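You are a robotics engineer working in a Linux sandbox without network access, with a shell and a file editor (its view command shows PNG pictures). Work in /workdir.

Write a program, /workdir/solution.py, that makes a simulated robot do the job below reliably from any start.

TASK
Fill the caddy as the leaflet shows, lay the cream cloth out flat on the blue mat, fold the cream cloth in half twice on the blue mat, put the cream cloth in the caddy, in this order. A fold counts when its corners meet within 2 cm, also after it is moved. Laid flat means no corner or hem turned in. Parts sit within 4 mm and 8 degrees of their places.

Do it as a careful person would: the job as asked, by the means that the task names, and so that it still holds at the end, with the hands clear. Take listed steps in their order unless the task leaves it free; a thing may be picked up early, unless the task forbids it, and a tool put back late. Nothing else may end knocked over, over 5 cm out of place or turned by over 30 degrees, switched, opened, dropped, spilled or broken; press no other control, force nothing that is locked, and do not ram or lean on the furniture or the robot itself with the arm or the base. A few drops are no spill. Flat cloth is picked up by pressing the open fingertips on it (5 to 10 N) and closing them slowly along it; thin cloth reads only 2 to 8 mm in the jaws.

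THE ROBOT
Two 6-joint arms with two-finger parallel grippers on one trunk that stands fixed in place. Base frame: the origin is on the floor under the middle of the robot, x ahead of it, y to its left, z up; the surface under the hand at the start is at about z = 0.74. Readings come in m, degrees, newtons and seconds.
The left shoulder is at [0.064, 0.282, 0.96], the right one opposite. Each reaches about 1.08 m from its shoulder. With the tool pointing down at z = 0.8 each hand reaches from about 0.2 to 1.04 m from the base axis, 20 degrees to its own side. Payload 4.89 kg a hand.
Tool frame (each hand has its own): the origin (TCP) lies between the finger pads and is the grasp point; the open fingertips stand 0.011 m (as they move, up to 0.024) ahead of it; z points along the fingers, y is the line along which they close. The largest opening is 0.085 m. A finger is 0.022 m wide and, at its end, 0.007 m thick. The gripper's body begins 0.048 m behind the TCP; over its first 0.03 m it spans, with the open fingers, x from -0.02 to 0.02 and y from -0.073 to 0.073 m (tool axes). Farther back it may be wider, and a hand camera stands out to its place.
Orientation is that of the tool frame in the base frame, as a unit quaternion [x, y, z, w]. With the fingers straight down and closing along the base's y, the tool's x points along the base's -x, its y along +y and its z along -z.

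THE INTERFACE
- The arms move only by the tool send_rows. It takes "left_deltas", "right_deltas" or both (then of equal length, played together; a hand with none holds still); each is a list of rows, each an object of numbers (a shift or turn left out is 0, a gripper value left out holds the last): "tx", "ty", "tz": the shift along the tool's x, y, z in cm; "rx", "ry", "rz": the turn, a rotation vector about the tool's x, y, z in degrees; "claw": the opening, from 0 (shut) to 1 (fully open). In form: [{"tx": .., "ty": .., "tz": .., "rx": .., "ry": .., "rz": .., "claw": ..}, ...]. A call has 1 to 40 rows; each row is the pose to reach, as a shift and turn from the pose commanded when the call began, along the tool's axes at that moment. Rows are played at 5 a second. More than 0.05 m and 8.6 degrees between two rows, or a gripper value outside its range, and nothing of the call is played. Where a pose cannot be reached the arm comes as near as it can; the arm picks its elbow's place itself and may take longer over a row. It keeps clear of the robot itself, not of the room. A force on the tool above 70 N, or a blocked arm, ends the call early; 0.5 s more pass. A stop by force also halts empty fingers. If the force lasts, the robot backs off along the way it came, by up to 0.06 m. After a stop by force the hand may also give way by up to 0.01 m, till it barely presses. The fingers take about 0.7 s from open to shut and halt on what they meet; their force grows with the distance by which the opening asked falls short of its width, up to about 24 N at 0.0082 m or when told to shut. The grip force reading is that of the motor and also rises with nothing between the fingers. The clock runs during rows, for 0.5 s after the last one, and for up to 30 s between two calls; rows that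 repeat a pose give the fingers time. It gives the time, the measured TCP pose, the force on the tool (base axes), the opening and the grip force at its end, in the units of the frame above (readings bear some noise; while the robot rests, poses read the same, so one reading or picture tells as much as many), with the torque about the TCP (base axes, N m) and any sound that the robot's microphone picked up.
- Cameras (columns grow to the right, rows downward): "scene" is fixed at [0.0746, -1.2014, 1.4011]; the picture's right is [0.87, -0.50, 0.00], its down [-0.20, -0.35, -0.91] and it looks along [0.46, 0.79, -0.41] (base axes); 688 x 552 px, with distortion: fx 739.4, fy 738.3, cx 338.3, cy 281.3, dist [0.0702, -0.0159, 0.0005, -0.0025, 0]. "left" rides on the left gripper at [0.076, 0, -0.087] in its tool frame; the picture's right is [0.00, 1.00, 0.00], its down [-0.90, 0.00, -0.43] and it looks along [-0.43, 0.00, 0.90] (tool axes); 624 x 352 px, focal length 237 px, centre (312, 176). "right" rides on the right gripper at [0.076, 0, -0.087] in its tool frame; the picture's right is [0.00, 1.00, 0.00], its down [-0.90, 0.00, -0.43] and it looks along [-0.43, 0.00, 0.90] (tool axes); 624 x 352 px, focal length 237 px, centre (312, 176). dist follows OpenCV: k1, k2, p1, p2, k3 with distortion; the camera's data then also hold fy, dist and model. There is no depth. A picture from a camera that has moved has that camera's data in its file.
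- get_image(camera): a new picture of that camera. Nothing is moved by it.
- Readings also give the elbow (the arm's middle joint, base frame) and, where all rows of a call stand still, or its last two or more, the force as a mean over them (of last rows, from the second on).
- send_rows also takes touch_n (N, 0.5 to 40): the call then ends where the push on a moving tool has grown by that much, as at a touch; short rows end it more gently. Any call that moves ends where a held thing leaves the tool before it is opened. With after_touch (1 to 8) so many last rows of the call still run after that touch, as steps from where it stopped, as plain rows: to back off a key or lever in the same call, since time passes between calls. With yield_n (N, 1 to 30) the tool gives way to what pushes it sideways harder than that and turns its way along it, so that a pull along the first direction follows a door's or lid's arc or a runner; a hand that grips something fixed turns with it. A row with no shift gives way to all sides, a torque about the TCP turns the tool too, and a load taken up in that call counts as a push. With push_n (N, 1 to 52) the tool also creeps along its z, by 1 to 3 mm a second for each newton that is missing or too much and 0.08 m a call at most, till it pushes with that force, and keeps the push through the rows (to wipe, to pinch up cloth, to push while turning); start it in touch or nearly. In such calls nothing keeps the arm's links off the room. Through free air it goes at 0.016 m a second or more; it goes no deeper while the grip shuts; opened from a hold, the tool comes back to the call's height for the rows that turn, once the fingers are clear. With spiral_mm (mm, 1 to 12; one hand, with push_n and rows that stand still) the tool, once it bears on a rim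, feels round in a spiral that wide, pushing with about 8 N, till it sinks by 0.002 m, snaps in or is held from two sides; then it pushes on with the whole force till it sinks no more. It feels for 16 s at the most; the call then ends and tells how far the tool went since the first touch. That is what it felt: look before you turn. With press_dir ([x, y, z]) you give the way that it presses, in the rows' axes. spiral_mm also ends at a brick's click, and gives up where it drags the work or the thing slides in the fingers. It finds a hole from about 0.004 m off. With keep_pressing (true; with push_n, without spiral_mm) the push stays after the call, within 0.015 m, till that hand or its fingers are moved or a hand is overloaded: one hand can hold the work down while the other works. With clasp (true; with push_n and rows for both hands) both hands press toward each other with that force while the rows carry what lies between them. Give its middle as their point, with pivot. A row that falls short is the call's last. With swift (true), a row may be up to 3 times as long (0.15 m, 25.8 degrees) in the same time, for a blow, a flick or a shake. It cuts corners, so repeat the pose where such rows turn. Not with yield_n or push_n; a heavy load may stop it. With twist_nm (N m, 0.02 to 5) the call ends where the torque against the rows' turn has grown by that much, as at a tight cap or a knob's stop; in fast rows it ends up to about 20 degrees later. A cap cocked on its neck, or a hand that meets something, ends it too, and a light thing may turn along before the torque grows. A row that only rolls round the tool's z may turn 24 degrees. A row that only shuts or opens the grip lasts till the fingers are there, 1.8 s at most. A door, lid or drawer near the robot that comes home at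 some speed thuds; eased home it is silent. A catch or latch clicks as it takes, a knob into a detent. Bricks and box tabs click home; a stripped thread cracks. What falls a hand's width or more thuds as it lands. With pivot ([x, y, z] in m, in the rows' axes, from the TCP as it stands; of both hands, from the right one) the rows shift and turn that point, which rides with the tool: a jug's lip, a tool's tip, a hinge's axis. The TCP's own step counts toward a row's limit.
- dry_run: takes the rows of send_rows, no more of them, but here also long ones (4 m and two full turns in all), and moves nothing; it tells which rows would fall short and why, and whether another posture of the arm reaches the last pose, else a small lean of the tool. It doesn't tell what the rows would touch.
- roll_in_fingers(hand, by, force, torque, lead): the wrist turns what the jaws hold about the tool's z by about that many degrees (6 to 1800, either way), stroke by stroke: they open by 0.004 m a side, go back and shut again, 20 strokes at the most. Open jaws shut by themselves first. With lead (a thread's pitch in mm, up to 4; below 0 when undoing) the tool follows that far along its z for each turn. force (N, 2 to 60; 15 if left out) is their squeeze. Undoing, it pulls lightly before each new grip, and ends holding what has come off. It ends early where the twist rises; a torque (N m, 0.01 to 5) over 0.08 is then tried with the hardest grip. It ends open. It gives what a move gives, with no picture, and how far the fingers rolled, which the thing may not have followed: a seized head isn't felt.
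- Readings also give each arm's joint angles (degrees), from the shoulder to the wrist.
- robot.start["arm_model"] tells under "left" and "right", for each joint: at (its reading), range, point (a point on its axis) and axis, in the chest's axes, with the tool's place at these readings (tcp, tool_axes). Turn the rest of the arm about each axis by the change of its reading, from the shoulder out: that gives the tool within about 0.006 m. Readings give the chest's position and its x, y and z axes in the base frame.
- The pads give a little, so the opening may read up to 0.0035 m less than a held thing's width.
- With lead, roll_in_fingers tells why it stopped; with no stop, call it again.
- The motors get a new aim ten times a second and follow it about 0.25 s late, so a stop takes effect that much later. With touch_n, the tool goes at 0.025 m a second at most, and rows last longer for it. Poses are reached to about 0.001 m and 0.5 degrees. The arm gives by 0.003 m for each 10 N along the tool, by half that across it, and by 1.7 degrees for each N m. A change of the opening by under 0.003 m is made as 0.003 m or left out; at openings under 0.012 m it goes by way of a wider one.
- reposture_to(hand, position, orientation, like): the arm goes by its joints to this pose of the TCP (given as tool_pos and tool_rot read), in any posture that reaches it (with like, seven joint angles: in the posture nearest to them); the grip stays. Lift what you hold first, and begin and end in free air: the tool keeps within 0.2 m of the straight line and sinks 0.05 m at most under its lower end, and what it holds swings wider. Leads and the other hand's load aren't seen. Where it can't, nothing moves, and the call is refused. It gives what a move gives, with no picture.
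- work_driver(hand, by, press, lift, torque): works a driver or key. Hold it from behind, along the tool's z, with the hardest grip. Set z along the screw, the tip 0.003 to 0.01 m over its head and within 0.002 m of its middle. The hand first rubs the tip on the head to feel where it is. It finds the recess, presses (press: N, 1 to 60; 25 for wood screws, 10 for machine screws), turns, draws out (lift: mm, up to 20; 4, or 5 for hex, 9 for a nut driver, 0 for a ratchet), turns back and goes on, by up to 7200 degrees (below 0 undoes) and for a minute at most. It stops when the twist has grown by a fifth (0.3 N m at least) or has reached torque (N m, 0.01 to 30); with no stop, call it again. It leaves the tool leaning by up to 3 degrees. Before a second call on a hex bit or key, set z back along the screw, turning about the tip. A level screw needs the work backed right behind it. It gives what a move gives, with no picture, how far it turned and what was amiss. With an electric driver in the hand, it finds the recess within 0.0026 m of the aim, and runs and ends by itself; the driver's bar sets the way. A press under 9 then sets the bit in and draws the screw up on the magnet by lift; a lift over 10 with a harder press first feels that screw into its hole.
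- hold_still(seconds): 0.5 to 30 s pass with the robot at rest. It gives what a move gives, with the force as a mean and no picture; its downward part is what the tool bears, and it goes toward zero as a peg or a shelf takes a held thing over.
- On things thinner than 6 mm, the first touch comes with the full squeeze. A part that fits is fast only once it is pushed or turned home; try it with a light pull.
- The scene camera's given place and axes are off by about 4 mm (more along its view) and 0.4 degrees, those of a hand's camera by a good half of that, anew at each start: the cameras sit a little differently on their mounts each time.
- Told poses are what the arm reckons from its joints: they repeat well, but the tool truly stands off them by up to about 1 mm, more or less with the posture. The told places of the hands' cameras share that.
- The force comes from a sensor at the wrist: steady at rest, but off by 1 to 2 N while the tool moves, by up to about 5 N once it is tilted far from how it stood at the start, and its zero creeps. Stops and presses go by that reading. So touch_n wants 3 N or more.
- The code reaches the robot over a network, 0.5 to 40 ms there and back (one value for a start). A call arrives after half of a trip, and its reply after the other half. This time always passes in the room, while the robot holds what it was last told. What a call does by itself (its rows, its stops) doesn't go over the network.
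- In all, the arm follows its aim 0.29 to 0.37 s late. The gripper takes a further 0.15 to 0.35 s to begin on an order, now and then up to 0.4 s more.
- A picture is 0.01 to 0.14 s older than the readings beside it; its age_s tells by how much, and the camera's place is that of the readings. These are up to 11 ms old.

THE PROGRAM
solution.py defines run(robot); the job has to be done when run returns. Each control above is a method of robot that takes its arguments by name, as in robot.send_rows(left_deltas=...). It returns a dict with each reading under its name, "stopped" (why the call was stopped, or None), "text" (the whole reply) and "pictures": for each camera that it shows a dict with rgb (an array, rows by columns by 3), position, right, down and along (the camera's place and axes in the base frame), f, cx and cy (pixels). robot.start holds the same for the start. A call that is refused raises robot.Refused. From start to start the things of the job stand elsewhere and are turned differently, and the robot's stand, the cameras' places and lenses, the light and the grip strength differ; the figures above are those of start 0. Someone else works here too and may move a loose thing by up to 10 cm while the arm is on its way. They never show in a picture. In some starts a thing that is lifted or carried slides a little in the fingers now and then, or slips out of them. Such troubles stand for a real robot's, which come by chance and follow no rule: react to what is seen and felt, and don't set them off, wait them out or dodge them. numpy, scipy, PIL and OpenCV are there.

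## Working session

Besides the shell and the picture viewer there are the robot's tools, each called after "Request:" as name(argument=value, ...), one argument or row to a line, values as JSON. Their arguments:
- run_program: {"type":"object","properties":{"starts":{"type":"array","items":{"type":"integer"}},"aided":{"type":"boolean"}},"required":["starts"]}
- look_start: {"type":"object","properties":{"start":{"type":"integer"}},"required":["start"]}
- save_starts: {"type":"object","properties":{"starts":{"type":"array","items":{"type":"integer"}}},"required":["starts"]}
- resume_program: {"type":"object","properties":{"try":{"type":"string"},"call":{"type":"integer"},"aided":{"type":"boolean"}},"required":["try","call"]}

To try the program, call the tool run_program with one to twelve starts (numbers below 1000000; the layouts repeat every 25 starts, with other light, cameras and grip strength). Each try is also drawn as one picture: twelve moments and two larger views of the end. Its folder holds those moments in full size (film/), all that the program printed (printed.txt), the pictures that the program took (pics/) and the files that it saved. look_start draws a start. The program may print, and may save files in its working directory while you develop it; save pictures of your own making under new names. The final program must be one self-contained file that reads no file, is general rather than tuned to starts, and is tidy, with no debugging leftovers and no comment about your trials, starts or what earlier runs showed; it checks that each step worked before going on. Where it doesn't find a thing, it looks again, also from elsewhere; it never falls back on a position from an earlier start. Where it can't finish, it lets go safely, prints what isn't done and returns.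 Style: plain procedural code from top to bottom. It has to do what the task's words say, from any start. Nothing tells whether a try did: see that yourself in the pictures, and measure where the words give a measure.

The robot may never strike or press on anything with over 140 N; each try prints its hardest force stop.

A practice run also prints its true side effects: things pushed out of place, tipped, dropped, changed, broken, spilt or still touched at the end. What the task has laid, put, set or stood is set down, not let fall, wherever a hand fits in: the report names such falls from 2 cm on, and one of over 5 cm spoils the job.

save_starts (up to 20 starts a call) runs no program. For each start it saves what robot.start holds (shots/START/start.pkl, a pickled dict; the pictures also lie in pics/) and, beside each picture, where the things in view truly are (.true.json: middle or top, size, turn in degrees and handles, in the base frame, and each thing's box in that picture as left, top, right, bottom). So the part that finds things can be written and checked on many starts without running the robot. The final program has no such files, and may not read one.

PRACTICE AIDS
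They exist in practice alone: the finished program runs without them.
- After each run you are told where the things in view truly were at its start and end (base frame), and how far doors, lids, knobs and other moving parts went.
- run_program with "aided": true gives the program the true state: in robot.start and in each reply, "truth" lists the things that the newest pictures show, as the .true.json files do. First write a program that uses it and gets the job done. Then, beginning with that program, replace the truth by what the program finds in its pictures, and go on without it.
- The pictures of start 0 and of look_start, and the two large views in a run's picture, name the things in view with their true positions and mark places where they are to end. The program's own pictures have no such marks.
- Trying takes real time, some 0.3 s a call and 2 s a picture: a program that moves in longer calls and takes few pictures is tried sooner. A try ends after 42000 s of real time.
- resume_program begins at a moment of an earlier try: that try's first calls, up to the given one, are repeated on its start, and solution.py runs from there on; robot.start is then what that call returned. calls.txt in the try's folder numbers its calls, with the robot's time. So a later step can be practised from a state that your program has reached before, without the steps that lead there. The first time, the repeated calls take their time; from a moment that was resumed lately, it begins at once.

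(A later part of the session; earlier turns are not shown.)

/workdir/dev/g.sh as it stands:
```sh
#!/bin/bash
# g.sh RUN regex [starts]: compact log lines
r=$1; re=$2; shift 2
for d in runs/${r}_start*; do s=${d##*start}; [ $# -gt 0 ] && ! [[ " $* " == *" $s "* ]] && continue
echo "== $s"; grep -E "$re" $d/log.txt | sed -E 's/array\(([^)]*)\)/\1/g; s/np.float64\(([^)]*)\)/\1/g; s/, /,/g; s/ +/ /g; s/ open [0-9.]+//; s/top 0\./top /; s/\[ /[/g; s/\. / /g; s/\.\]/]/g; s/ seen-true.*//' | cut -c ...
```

Request:
run_program(
  starts=[213,214,215,216,219,220,221,222,223,224,227,228],
  aided=true,
)

```text
start 213: the program ran to its end; ended at 480 s after 251 calls; force stops 0; side effects: none; picture: runs/101_start213/film.png
truly, at the start (base frame, m): blue starch bottle middle [0.734, 0.417, 0.803], turned 5.0 degrees; yellow stain stick middle [0.926, 0.233, 0.786], turned 152.0 degrees; round clothes brush middle [0.882, 0.06, 0.793], turned -159.0 degrees; green lint roll middle [0.746, 0.166, 0.79], turned 144.0 degrees; orange stopper middle [0.754, 0.285, 0.752], turned 64.0 degrees; cream cloth middle [0.527, 0.241, 0.74], its own corners [[0.391, 0.423, 0.729], [0.39, 0.082, 0.713], [0.656, 0.064, 0.745], [0.668, 0.405, 0.741]], 100% lying open; blue mat top [0.625, -0.105, 0.744], turned -90.0 degrees; caddy top [0.573, -0.475, 0.744], turned -90.0 degrees; caddy middle [0.61, -0.475, 0.772], turned -90.0 degrees; leaflet middle [0.963, -0.24, 0.873], turned -78.0 degrees
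truly, at the end (base frame, m): blue starch bottle middle [0.718, -0.381, 0.808], turned 45.0 degrees; yellow stain stick middle [0.718, -0.44, 0.791], turned -164.0 degrees; round clothes brush middle [0.718, -0.502, 0.798], turned -114.0 degrees; green lint roll middle [0.721, -0.566, 0.795], turned -162.0 degrees; orange stopper middle [0.72, -0.567, 0.843], turned 109.0 degrees; cream cloth middle [0.581, -0.47, 0.749], its own corners [[0.561, -0.575, 0.747], [0.568, -0.57, 0.749], [0.561, -0.574, 0.746], [0.56, -0.57, 0.747]], 27% lying open; blue mat top [0.625, -0.105, 0.744], turned -90.0 degrees; caddy top [0.573, -0.475, 0.744], turned -90.0 degrees; caddy middle [0.61, -0.475, 0.772], turned -90.0 degrees; leaflet middle [0.963, -0.24, 0.873], turned -78.0 degrees
Trying again: stopped in row 8 (right hand): the held thing left the tool; the commanded pose is now the measured one
Done.

start 214: the program ran to its end; ended at 461 s after 234 calls; force stops 0; side effects: none; picture: runs/101_start214/film.png
truly, at the start (base frame, m): blue starch bottle middle [0.95, 0.272, 0.803], turned 148.0 degrees; yellow stain stick middle [0.709, 0.385, 0.786], turned 141.0 degrees; round clothes brush middle [0.723, 0.308, 0.794], turned -139.0 degrees; green lint roll middle [0.863, 0.305, 0.79], turned 80.0 degrees; orange stopper middle [0.772, 0.221, 0.752], turned 68.0 degrees; cream cloth middle [0.575, 0.284, 0.74], its own corners [[0.44, 0.448, 0.705], [0.443, 0.111, 0.733], [0.722, 0.126, 0.745], [0.696, 0.46, 0.741]], 99% lying open; blue mat top [0.675, -0.055, 0.744], turned -90.0 degrees; caddy top [0.623, -0.425, 0.744], turned -90.0 degrees
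truly, at the end (base frame, m): blue starch bottle middle [0.768, -0.332, 0.808], turned -167.0 degrees; yellow stain stick middle [0.769, -0.391, 0.791], turned -174.0 degrees; round clothes brush middle [0.768, -0.452, 0.798], turned -95.0 degrees; green lint roll middle [0.771, -0.516, 0.795], turned 126.0 degrees; orange stopper middle [0.772, -0.516, 0.843], turned 113.0 degrees; cream cloth middle [0.631, -0.421, 0.748], its own corners [[0.608, -0.528, 0.749], [0.619, -0.522, 0.749], [0.614, -0.522, 0.746], [0.604, -0.521, 0.747]], 27% lying open; blue mat top [0.675, -0.055, 0.744], turned -90.0 degrees; caddy top [0.623, -0.425, 0.744], turned -90.0 degrees; caddy middle [0.66, -0.425, 0.772], turned -90.0 degrees
Done.

start 215: the program ran to its end; ended at 492 s after 247 calls; force stops 0; side effects: none; picture: runs/101_start215/film.png
truly, at the start (base frame, m): blue starch bottle middle [0.714, 0.342, 0.803], turned -151.0 degrees; yellow stain stick middle [0.89, 0.136, 0.786], turned -57.0 degrees; round clothes brush middle [0.693, 0.441, 0.793], turned 14.0 degrees; green lint roll middle [0.846, 0.286, 0.79], turned -158.0 degrees; orange stopper middle [0.78, 0.184, 0.752], turned -115.0 degrees; cream cloth middle [0.564, 0.229, 0.739], its own corners [[0.443, 0.411, 0.71], [0.448, 0.07, 0.696], [0.693, 0.054, 0.745], [0.702, 0.389, 0.741]], 94% lying open; blue mat top [0.675, -0.105, 0.744], turned -90.0 degrees; caddy top [0.623, -0.475, 0.744], turned -90.0 degrees; caddy middle [0.66, -0.475, 0.772], turned -90.0 degrees
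truly, at the end (base frame, m): blue starch bottle middle [0.768, -0.381, 0.808], turned -106.0 degrees; yellow stain stick middle [0.768, -0.441, 0.791], turned -12.0 degrees; round clothes brush middle [0.769, -0.502, 0.798], turned 59.0 degrees; green lint roll middle [0.772, -0.566, 0.795], turned -117.0 degrees; orange stopper middle [0.772, -0.566, 0.843], turned -72.0 degrees; cream cloth middle [0.63, -0.47, 0.749], its own corners [[0.613, -0.577, 0.746], [0.618, -0.572, 0.748], [0.614, -0.572, 0.746], [0.607, -0.568, 0.746]], 27% lying open; blue mat top [0.675, -0.105, 0.744], turned -90.0 degrees; caddy top [0.623, -0.475, 0.744], turned -90.0 degrees; caddy middle [0.66, -0.475, 0.772], turned -90.0 degrees
Trying again: the stopper is not in the fingers
Done.

start 216: the program ran to its end; ended at 482 s after 242 calls; force stops 0; side effects: none; picture: runs/101_start216/film.png
truly, at the start (base frame, m): blue starch bottle middle [0.666, 0.182, 0.803], turned -107.0 degrees; yellow stain stick middle [0.9, 0.141, 0.786], turned -97.0 degrees; round clothes brush middle [0.694, 0.106, 0.793], turned 63.0 degrees; green lint roll middle [0.816, 0.159, 0.79], turned 112.0 degrees; orange stopper middle [0.673, 0.359, 0.752], turned -168.0 degrees; cream cloth middle [0.527, 0.214, 0.741], its own corners [[0.398, 0.401, 0.739], [0.39, 0.061, 0.714], [0.655, 0.049, 0.746], [0.656, 0.346, 0.771]], 95% lying open; blue mat top [0.625, -0.155, 0.744], turned -90.0 degrees; caddy top [0.573, -0.525, 0.744], turned -90.0 degrees; caddy middle [0.61, -0.525, 0.772], turned -90.0 degrees; leaflet middle [0.971, -0.317, 0.873], turned -92.0 degrees
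truly, at the end (base frame, m): blue starch bottle middle [0.717, -0.431, 0.808], turned -63.0 degrees; yellow stain stick middle [0.718, -0.49, 0.791], turned -52.0 degrees; round clothes brush middle [0.718, -0.552, 0.798], turned 108.0 degrees; green lint roll middle [0.721, -0.616, 0.795], turned 162.0 degrees; orange stopper middle [0.72, -0.617, 0.843], turned -123.0 degrees; cream cloth middle [0.576, -0.524, 0.749], its own corners [[0.556, -0.629, 0.746], [0.563, -0.624, 0.748], [0.557, -0.624, 0.746], [0.551, -0.62, 0.747]], 26% lying open; blue mat top [0.625, -0.155, 0.744], turned -90.0 degrees; caddy top [0.573, -0.525, 0.744], turned -90.0 degrees; caddy middle [0.61, -0.525, 0.772], turned -90.0 degrees; leaflet middle [0.971, -0.317, 0.873], turned -92.0 degrees
Done.

start 219: the program ran to its end; ended at 499 s after 255 calls; force stops 0; side effects: none; picture: runs/101_start219/film.png
truly, at the start (base frame, m): blue starch bottle middle [0.736, 0.338, 0.803], turned -90.0 degrees; yellow stain stick middle [0.876, 0.411, 0.786], turned -161.0 degrees; round clothes brush middle [0.854, 0.477, 0.793], turned -178.0 degrees; green lint roll middle [0.921, 0.26, 0.79], turned 116.0 degrees; orange stopper middle [0.846, 0.32, 0.752], turned -107.0 degrees; cream cloth middle [0.581, 0.38, 0.74], its own corners [[0.441, 0.552, 0.717], [0.444, 0.213, 0.737], [0.723, 0.219, 0.741], [0.71, 0.551, 0.741]], 100% lying open; blue mat top [0.675, -0.005, 0.744], turned -90.0 degrees; caddy top [0.623, -0.375, 0.744], turned -90.0 degrees; caddy middle [0.66, -0.375, 0.772], turned -90.0 degrees
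truly, at the end (base frame, m): blue starch bottle middle [0.768, -0.282, 0.808], turned -20.0 degrees; yellow stain stick middle [0.769, -0.341, 0.791], turned -116.0 degrees; round clothes brush middle [0.768, -0.402, 0.798], turned -132.0 degrees; green lint roll middle [0.771, -0.466, 0.795], turned 162.0 degrees; orange stopper middle [0.77, -0.467, 0.843], turned -52.0 degrees; cream cloth middle [0.625, -0.374, 0.749], its own corners [[0.604, -0.479, 0.747], [0.61, -0.474, 0.748], [0.605, -0.473, 0.746], [0.603, -0.47, 0.748]], 26% lying open; blue mat top [0.675, -0.005, 0.744], turned -90.0 degrees; caddy top [0.623, -0.375, 0.744], turned -90.0 degrees; caddy middle [0.66, -0.375, 0.772], turned -90.0 degrees
Trying again: stopped in row 13 (right hand): the held thing left the tool; the commanded pose is now the measured one
Trying again: stopped in row 11 (right hand): the held thing left the tool; the commanded pose is now the measured one
Done.

start 220: the program ran to its end; ended at 443 s after 231 calls; force stops 0; side effects: none; picture: runs/101_start220/film.png
truly, at the start (base frame, m): blue starch bottle middle [0.93, 0.282, 0.803], turned 66.0 degrees; yellow stain stick middle [0.836, 0.348, 0.786], turned -12.0 degrees; round clothes brush middle [1.017, 0.3, 0.793], turned 179.0 degrees; green lint roll middle [0.861, 0.459, 0.79], turned 57.0 degrees; orange stopper middle [0.775, 0.333, 0.752], turned 77.0 degrees; cream cloth middle [0.623, 0.387, 0.74], its own corners [[0.493, 0.566, 0.716], [0.491, 0.226, 0.713], [0.757, 0.215, 0.745], [0.761, 0.555, 0.741]], 100% lying open; blue mat top [0.725, 0.045, 0.744], turned -90.0 degrees; caddy top [0.673, -0.325, 0.744], turned -90.0 degrees; caddy middle [0.71,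 -0.325, 0.772], turned -90.0 degrees
truly, at the end (base frame, m): blue starch bottle middle [0.818, -0.231, 0.808], turned 110.0 degrees; yellow stain stick middle [0.818, -0.29, 0.791], turned 32.0 degrees; round clothes brush middle [0.817, -0.352, 0.798], turned -135.0 degrees; green lint roll middle [0.821, -0.416, 0.795], turned 101.0 degrees; orange stopper middle [0.821, -0.416, 0.843], turned 122.0 degrees; cream cloth middle [0.677, -0.318, 0.749], its own corners [[0.66, -0.421, 0.746], [0.665, -0.417, 0.748], [0.661, -0.422, 0.746], [0.647, -0.414, 0.747]], 27% lying open; blue mat top [0.725, 0.045, 0.744], turned -90.0 degrees; caddy top [0.673, -0.325, 0.744], turned -90.0 degrees; caddy middle [0.71, -0.325, 0.772], turned -90.0 degrees
Done.

start 221: the program ran to its end; ended at 549 s after 283 calls; force stops 0; side effects: none; picture: runs/101_start221/film.png
truly, at the start (base frame, m): blue starch bottle middle [0.934, 0.172, 0.803], turned -62.0 degrees; yellow stain stick middle [0.771, 0.436, 0.786], turned -109.0 degrees; round clothes brush middle [0.698, 0.218, 0.793], turned 28.0 degrees; green lint roll middle [0.957, 0.076, 0.79], turned -91.0 degrees; orange stopper middle [0.595, 0.416, 0.752], turned 158.0 degrees; cream cloth middle [0.522, 0.228, 0.74], its own corners [[0.395, 0.409, 0.717], [0.393, 0.069, 0.707], [0.652, 0.051, 0.745], [0.663, 0.393, 0.741]], 99% lying open; blue mat top [0.625, -0.105, 0.744], turned -90.0 degrees; caddy top [0.573, -0.475, 0.744], turned -90.0 degrees; caddy middle [0.61, -0.475, 0.772], turned -90.0 degrees; leaflet middle [0.954, -0.219, 0.873], turned -91.0 degrees
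truly, at the end (base frame, m): blue starch bottle middle [0.718, -0.382, 0.808], turned -17.0 degrees; yellow stain stick middle [0.718, -0.44, 0.791], turned -63.0 degrees; round clothes brush middle [0.718, -0.502, 0.798], turned 74.0 degrees; green lint roll middle [0.721, -0.566, 0.795], turned -44.0 degrees; orange stopper middle [0.721, -0.566, 0.843], turned -154.0 degrees; cream cloth middle [0.581, -0.471, 0.749], its own corners [[0.56, -0.577, 0.748], [0.566, -0.571, 0.749], [0.56, -0.575, 0.746], [0.558, -0.571, 0.747]], 27% lying open; blue mat top [0.625, -0.105, 0.744], turned -90.0 degrees; caddy top [0.573, -0.475, 0.744], turned -90.0 degrees; caddy middle [0.61, -0.475, 0.772], turned -90.0 degrees; leaflet middle [0.954, -0.219, 0.873], turned -91.0 degrees
Trying again: the stopper is not in the fingers
Done.

start 222: the program ran to its end; ended at 541 s after 271 calls; force stops 0; side effects: none; picture: runs/101_start222/film.png
truly, at the start (base frame, m): blue starch bottle middle [0.719, 0.116, 0.803], turned -119.0 degrees; yellow stain stick middle [0.725, 0.19, 0.786], turned -103.0 degrees; round clothes brush middle [0.732, 0.266, 0.793], turned 7.0 degrees; green lint roll middle [0.911, 0.003, 0.79], turned 108.0 degrees; orange stopper middle [0.818, 0.143, 0.752], turned -146.0 degrees; cream cloth middle [0.53, 0.192, 0.74], its own corners [[0.394, 0.366, 0.717], [0.391, 0.026, 0.73], [0.669, 0.022, 0.745], [0.664, 0.364, 0.741]], 100% lying open; blue mat top [0.625, -0.155, 0.744], turned -90.0 degrees; caddy top [0.573, -0.525, 0.744], turned -90.0 degrees; leaflet middle [0.933, -0.306, 0.873], turned -102.0 degrees; caddy middle [0.61, -0.525, 0.772], turned -90.0 degrees
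truly, at the end (base frame, m): blue starch bottle middle [0.718, -0.432, 0.808], turned -78.0 degrees; yellow stain stick middle [0.719, -0.49, 0.791], turned -61.0 degrees; round clothes brush middle [0.719, -0.552, 0.798], turned 52.0 degrees; green lint roll middle [0.721, -0.616, 0.795], turned 157.0 degrees; orange stopper middle [0.722, -0.616, 0.843], turned -114.0 degrees; cream cloth middle [0.575, -0.525, 0.749], its own corners [[0.56, -0.632, 0.746], [0.566, -0.627, 0.748], [0.56, -0.624, 0.746], [0.558, -0.624, 0.746]], 27% lying open; blue mat top [0.625, -0.155, 0.744], turned -90.0 degrees; caddy top [0.573, -0.525, 0.744], turned -90.0 degrees; caddy middle [0.61, -0.525, 0.772], turned -90.0 degrees; leaflet middle [0.933, -0.306, 0.873], turned -102.0 degrees
Trying again: the stopper is not in the fingers
Trying again: stopped in row 5 (left hand): the held thing left the tool; the commanded pose is now the measured one
Done.

start 223: the program ran to its end; ended at 481 s after 239 calls; force stops 0; side effects: none; picture: runs/101_start223/film.png
truly, at the start (base frame, m): blue starch bottle middle [0.879, 0.109, 0.803], turned -104.0 degrees; yellow stain stick middle [0.759, 0.112, 0.786], turned -170.0 degrees; round clothes brush middle [0.841, 0.229, 0.793], turned -68.0 degrees; green lint roll middle [0.761, 0.268, 0.79], turned -176.0 degrees; orange stopper middle [0.775, 0.203, 0.752], turned -92.0 degrees; cream cloth middle [0.564, 0.19, 0.738], its own corners [[0.446, 0.36, 0.695], [0.443, 0.02, 0.711], [0.706, 0.024, 0.745], [0.69, 0.365, 0.741]], 95% lying open; blue mat top [0.675, -0.155, 0.744], turned -90.0 degrees; caddy top [0.623, -0.525, 0.744], turned -90.0 degrees
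truly, at the end (base frame, m): blue starch bottle middle [0.767, -0.432, 0.808], turned -60.0 degrees; yellow stain stick middle [0.768, -0.49, 0.791], turned -125.0 degrees; round clothes brush middle [0.768, -0.552, 0.798], turned -23.0 degrees; green lint roll middle [0.771, -0.616, 0.795], turned -128.0 degrees; orange stopper middle [0.77, -0.616, 0.843], turned -46.0 degrees; cream cloth middle [0.628, -0.523, 0.749], its own corners [[0.603, -0.627, 0.747], [0.614, -0.621, 0.748], [0.608, -0.624, 0.746], [0.597, -0.62, 0.746]], 27% lying open; blue mat top [0.675, -0.155, 0.744], turned -90.0 degrees; caddy top [0.623, -0.525, 0.744], turned -90.0 degrees; caddy middle [0.66, -0.525, 0.772], turned -90.0 degrees; leaflet middle [0.978, -0.303, 0.873], turned -100.0 degrees
Trying again: the stopper is not in the fingers
Done.

start 224: the program ran to its end; ended at 499 s after 251 calls; force stops 0; side effects: none; picture: runs/101_start224/film.png
truly, at the start (base frame, m): blue starch bottle middle [0.932, 0.24, 0.803], turned 47.0 degrees; yellow stain stick middle [0.76, 0.444, 0.786], turned -107.0 degrees; round clothes brush middle [0.804, 0.33, 0.793], turned 12.0 degrees; green lint roll middle [0.706, 0.348, 0.79], turned 78.0 degrees; orange stopper middle [0.713, 0.207, 0.752], turned 122.0 degrees; cream cloth middle [0.515, 0.294, 0.738], its own corners [[0.396, 0.469, 0.701], [0.395, 0.129, 0.704], [0.651, 0.123, 0.745], [0.648, 0.465, 0.741]], 95% lying open; blue mat top [0.625, -0.055, 0.744], turned -90.0 degrees; caddy top [0.573, -0.425, 0.744], turned -90.0 degrees; caddy middle [0.61, -0.425, 0.772], turned -90.0 degrees
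truly, at the end (base frame, m): blue starch bottle middle [0.718, -0.331, 0.808], turned 92.0 degrees; yellow stain stick middle [0.718, -0.39, 0.791], turned -61.0 degrees; round clothes brush middle [0.719, -0.452, 0.798], turned 57.0 degrees; green lint roll middle [0.721, -0.516, 0.795], turned 126.0 degrees; orange stopper middle [0.72, -0.516, 0.843], turned -175.0 degrees; cream cloth middle [0.578, -0.423, 0.749], its own corners [[0.56, -0.529, 0.747], [0.568, -0.523, 0.748], [0.559, -0.524, 0.746], [0.556, -0.521, 0.748]], 27% lying open; blue mat top [0.625, -0.055, 0.744], turned -90.0 degrees; caddy top [0.573, -0.425, 0.744], turned -90.0 degrees; caddy middle [0.61, -0.425, 0.772], turned -90.0 degrees; leaflet middle [0.95, -0.187, 0.873], turned -85.0 degrees
Trying again: stopped in row 9 (right hand): the held thing left the tool; the commanded pose is now the measured one
Trying again: stopped in row 12 (right hand): the held thing left the tool; the commanded pose is now the measured one
Done.

start 227: the program ran to its end; ended at 563 s after 283 calls; force stops 0; side effects: none; picture: runs/101_start227/film.png
truly, at the start (base frame, m): blue starch bottle middle [0.777, 0.313, 0.803], turned -34.0 degrees; yellow stain stick middle [0.881, 0.375, 0.786], turned 103.0 degrees; round clothes brush middle [0.865, 0.235, 0.793], turned -140.0 degrees; green lint roll middle [1.036, 0.256, 0.79], turned 7.0 degrees; orange stopper middle [0.704, 0.453, 0.752], turned 163.0 degrees; cream cloth middle [0.638, 0.274, 0.752], its own corners [[0.55, 0.393, 0.743], [0.557, 0.166, 0.741], [0.689, 0.156, 0.741], [0.715, 0.388, 0.741]], 41% lying open; blue mat top [0.725, -0.055, 0.744], turned -90.0 degrees; caddy top [0.673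, -0.425, 0.744], turned -90.0 degrees
truly, at the end (base frame, m): blue starch bottle middle [0.818, -0.331, 0.808], turned 11.0 degrees; yellow stain stick middle [0.819, -0.39, 0.791], turned 149.0 degrees; round clothes brush middle [0.818, -0.452, 0.798], turned -96.0 degrees; green lint roll middle [0.821, -0.516, 0.795], turned 54.0 degrees; orange stopper middle [0.821, -0.516, 0.843], turned -152.0 degrees; cream cloth middle [0.677, -0.422, 0.749], its own corners [[0.66, -0.528, 0.75], [0.663, -0.522, 0.756], [0.662, -0.525, 0.75], [0.658, -0.522, 0.749]], 27% lying open; blue mat top [0.725, -0.055, 0.744], turned -90.0 degrees; caddy top [0.673, -0.425, 0.744], turned -90.0 degrees; caddy middle [0.71, -0.425, 0.772], turned -90.0 degrees
Done.

start 228: the program ran to its end; ended at 537 s after 281 calls; force stops 0; side effects: none; picture: runs/101_start228/film.png
truly, at the start (base frame, m): blue starch bottle middle [0.954, 0.144, 0.803], turned -94.0 degrees; yellow stain stick middle [0.859, 0.248, 0.786], turned 133.0 degrees; round clothes brush middle [0.648, 0.443, 0.793], turned -176.0 degrees; green lint roll middle [0.838, 0.319, 0.79], turned -29.0 degrees; orange stopper middle [0.938, 0.276, 0.752], turned 30.0 degrees; cream cloth middle [0.638, 0.274, 0.752], its own corners [[0.55, 0.394, 0.743], [0.557, 0.166, 0.741], [0.689, 0.156, 0.741], [0.714, 0.389, 0.741]], 41% lying open; blue mat top [0.725, -0.055, 0.744], turned -90.0 degrees; caddy top [0.673, -0.425, 0.744], turned -90.0 degrees
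truly, at the end (base frame, m): blue starch bottle middle [0.818, -0.331, 0.808], turned -50.0 degrees; yellow stain stick middle [0.818, -0.391, 0.791], turned 178.0 degrees; round clothes brush middle [0.819, -0.452, 0.798], turned -132.0 degrees; green lint roll middle [0.821, -0.516, 0.795], turned 18.0 degrees; orange stopper middle [0.821, -0.516, 0.843], turned 75.0 degrees; cream cloth middle [0.682, -0.419, 0.749], its own corners [[0.664, -0.524, 0.749], [0.673, -0.517, 0.75], [0.669, -0.518, 0.746], [0.664, -0.521, 0.747]], 27% lying open; blue mat top [0.725, -0.055, 0.744], turned -90.0 degrees; caddy top [0.673, -0.425, 0.744], turned -90.0 degrees; caddy middle [0.71, -0.425, 0.772], turned -90.0 degrees
Done.
```

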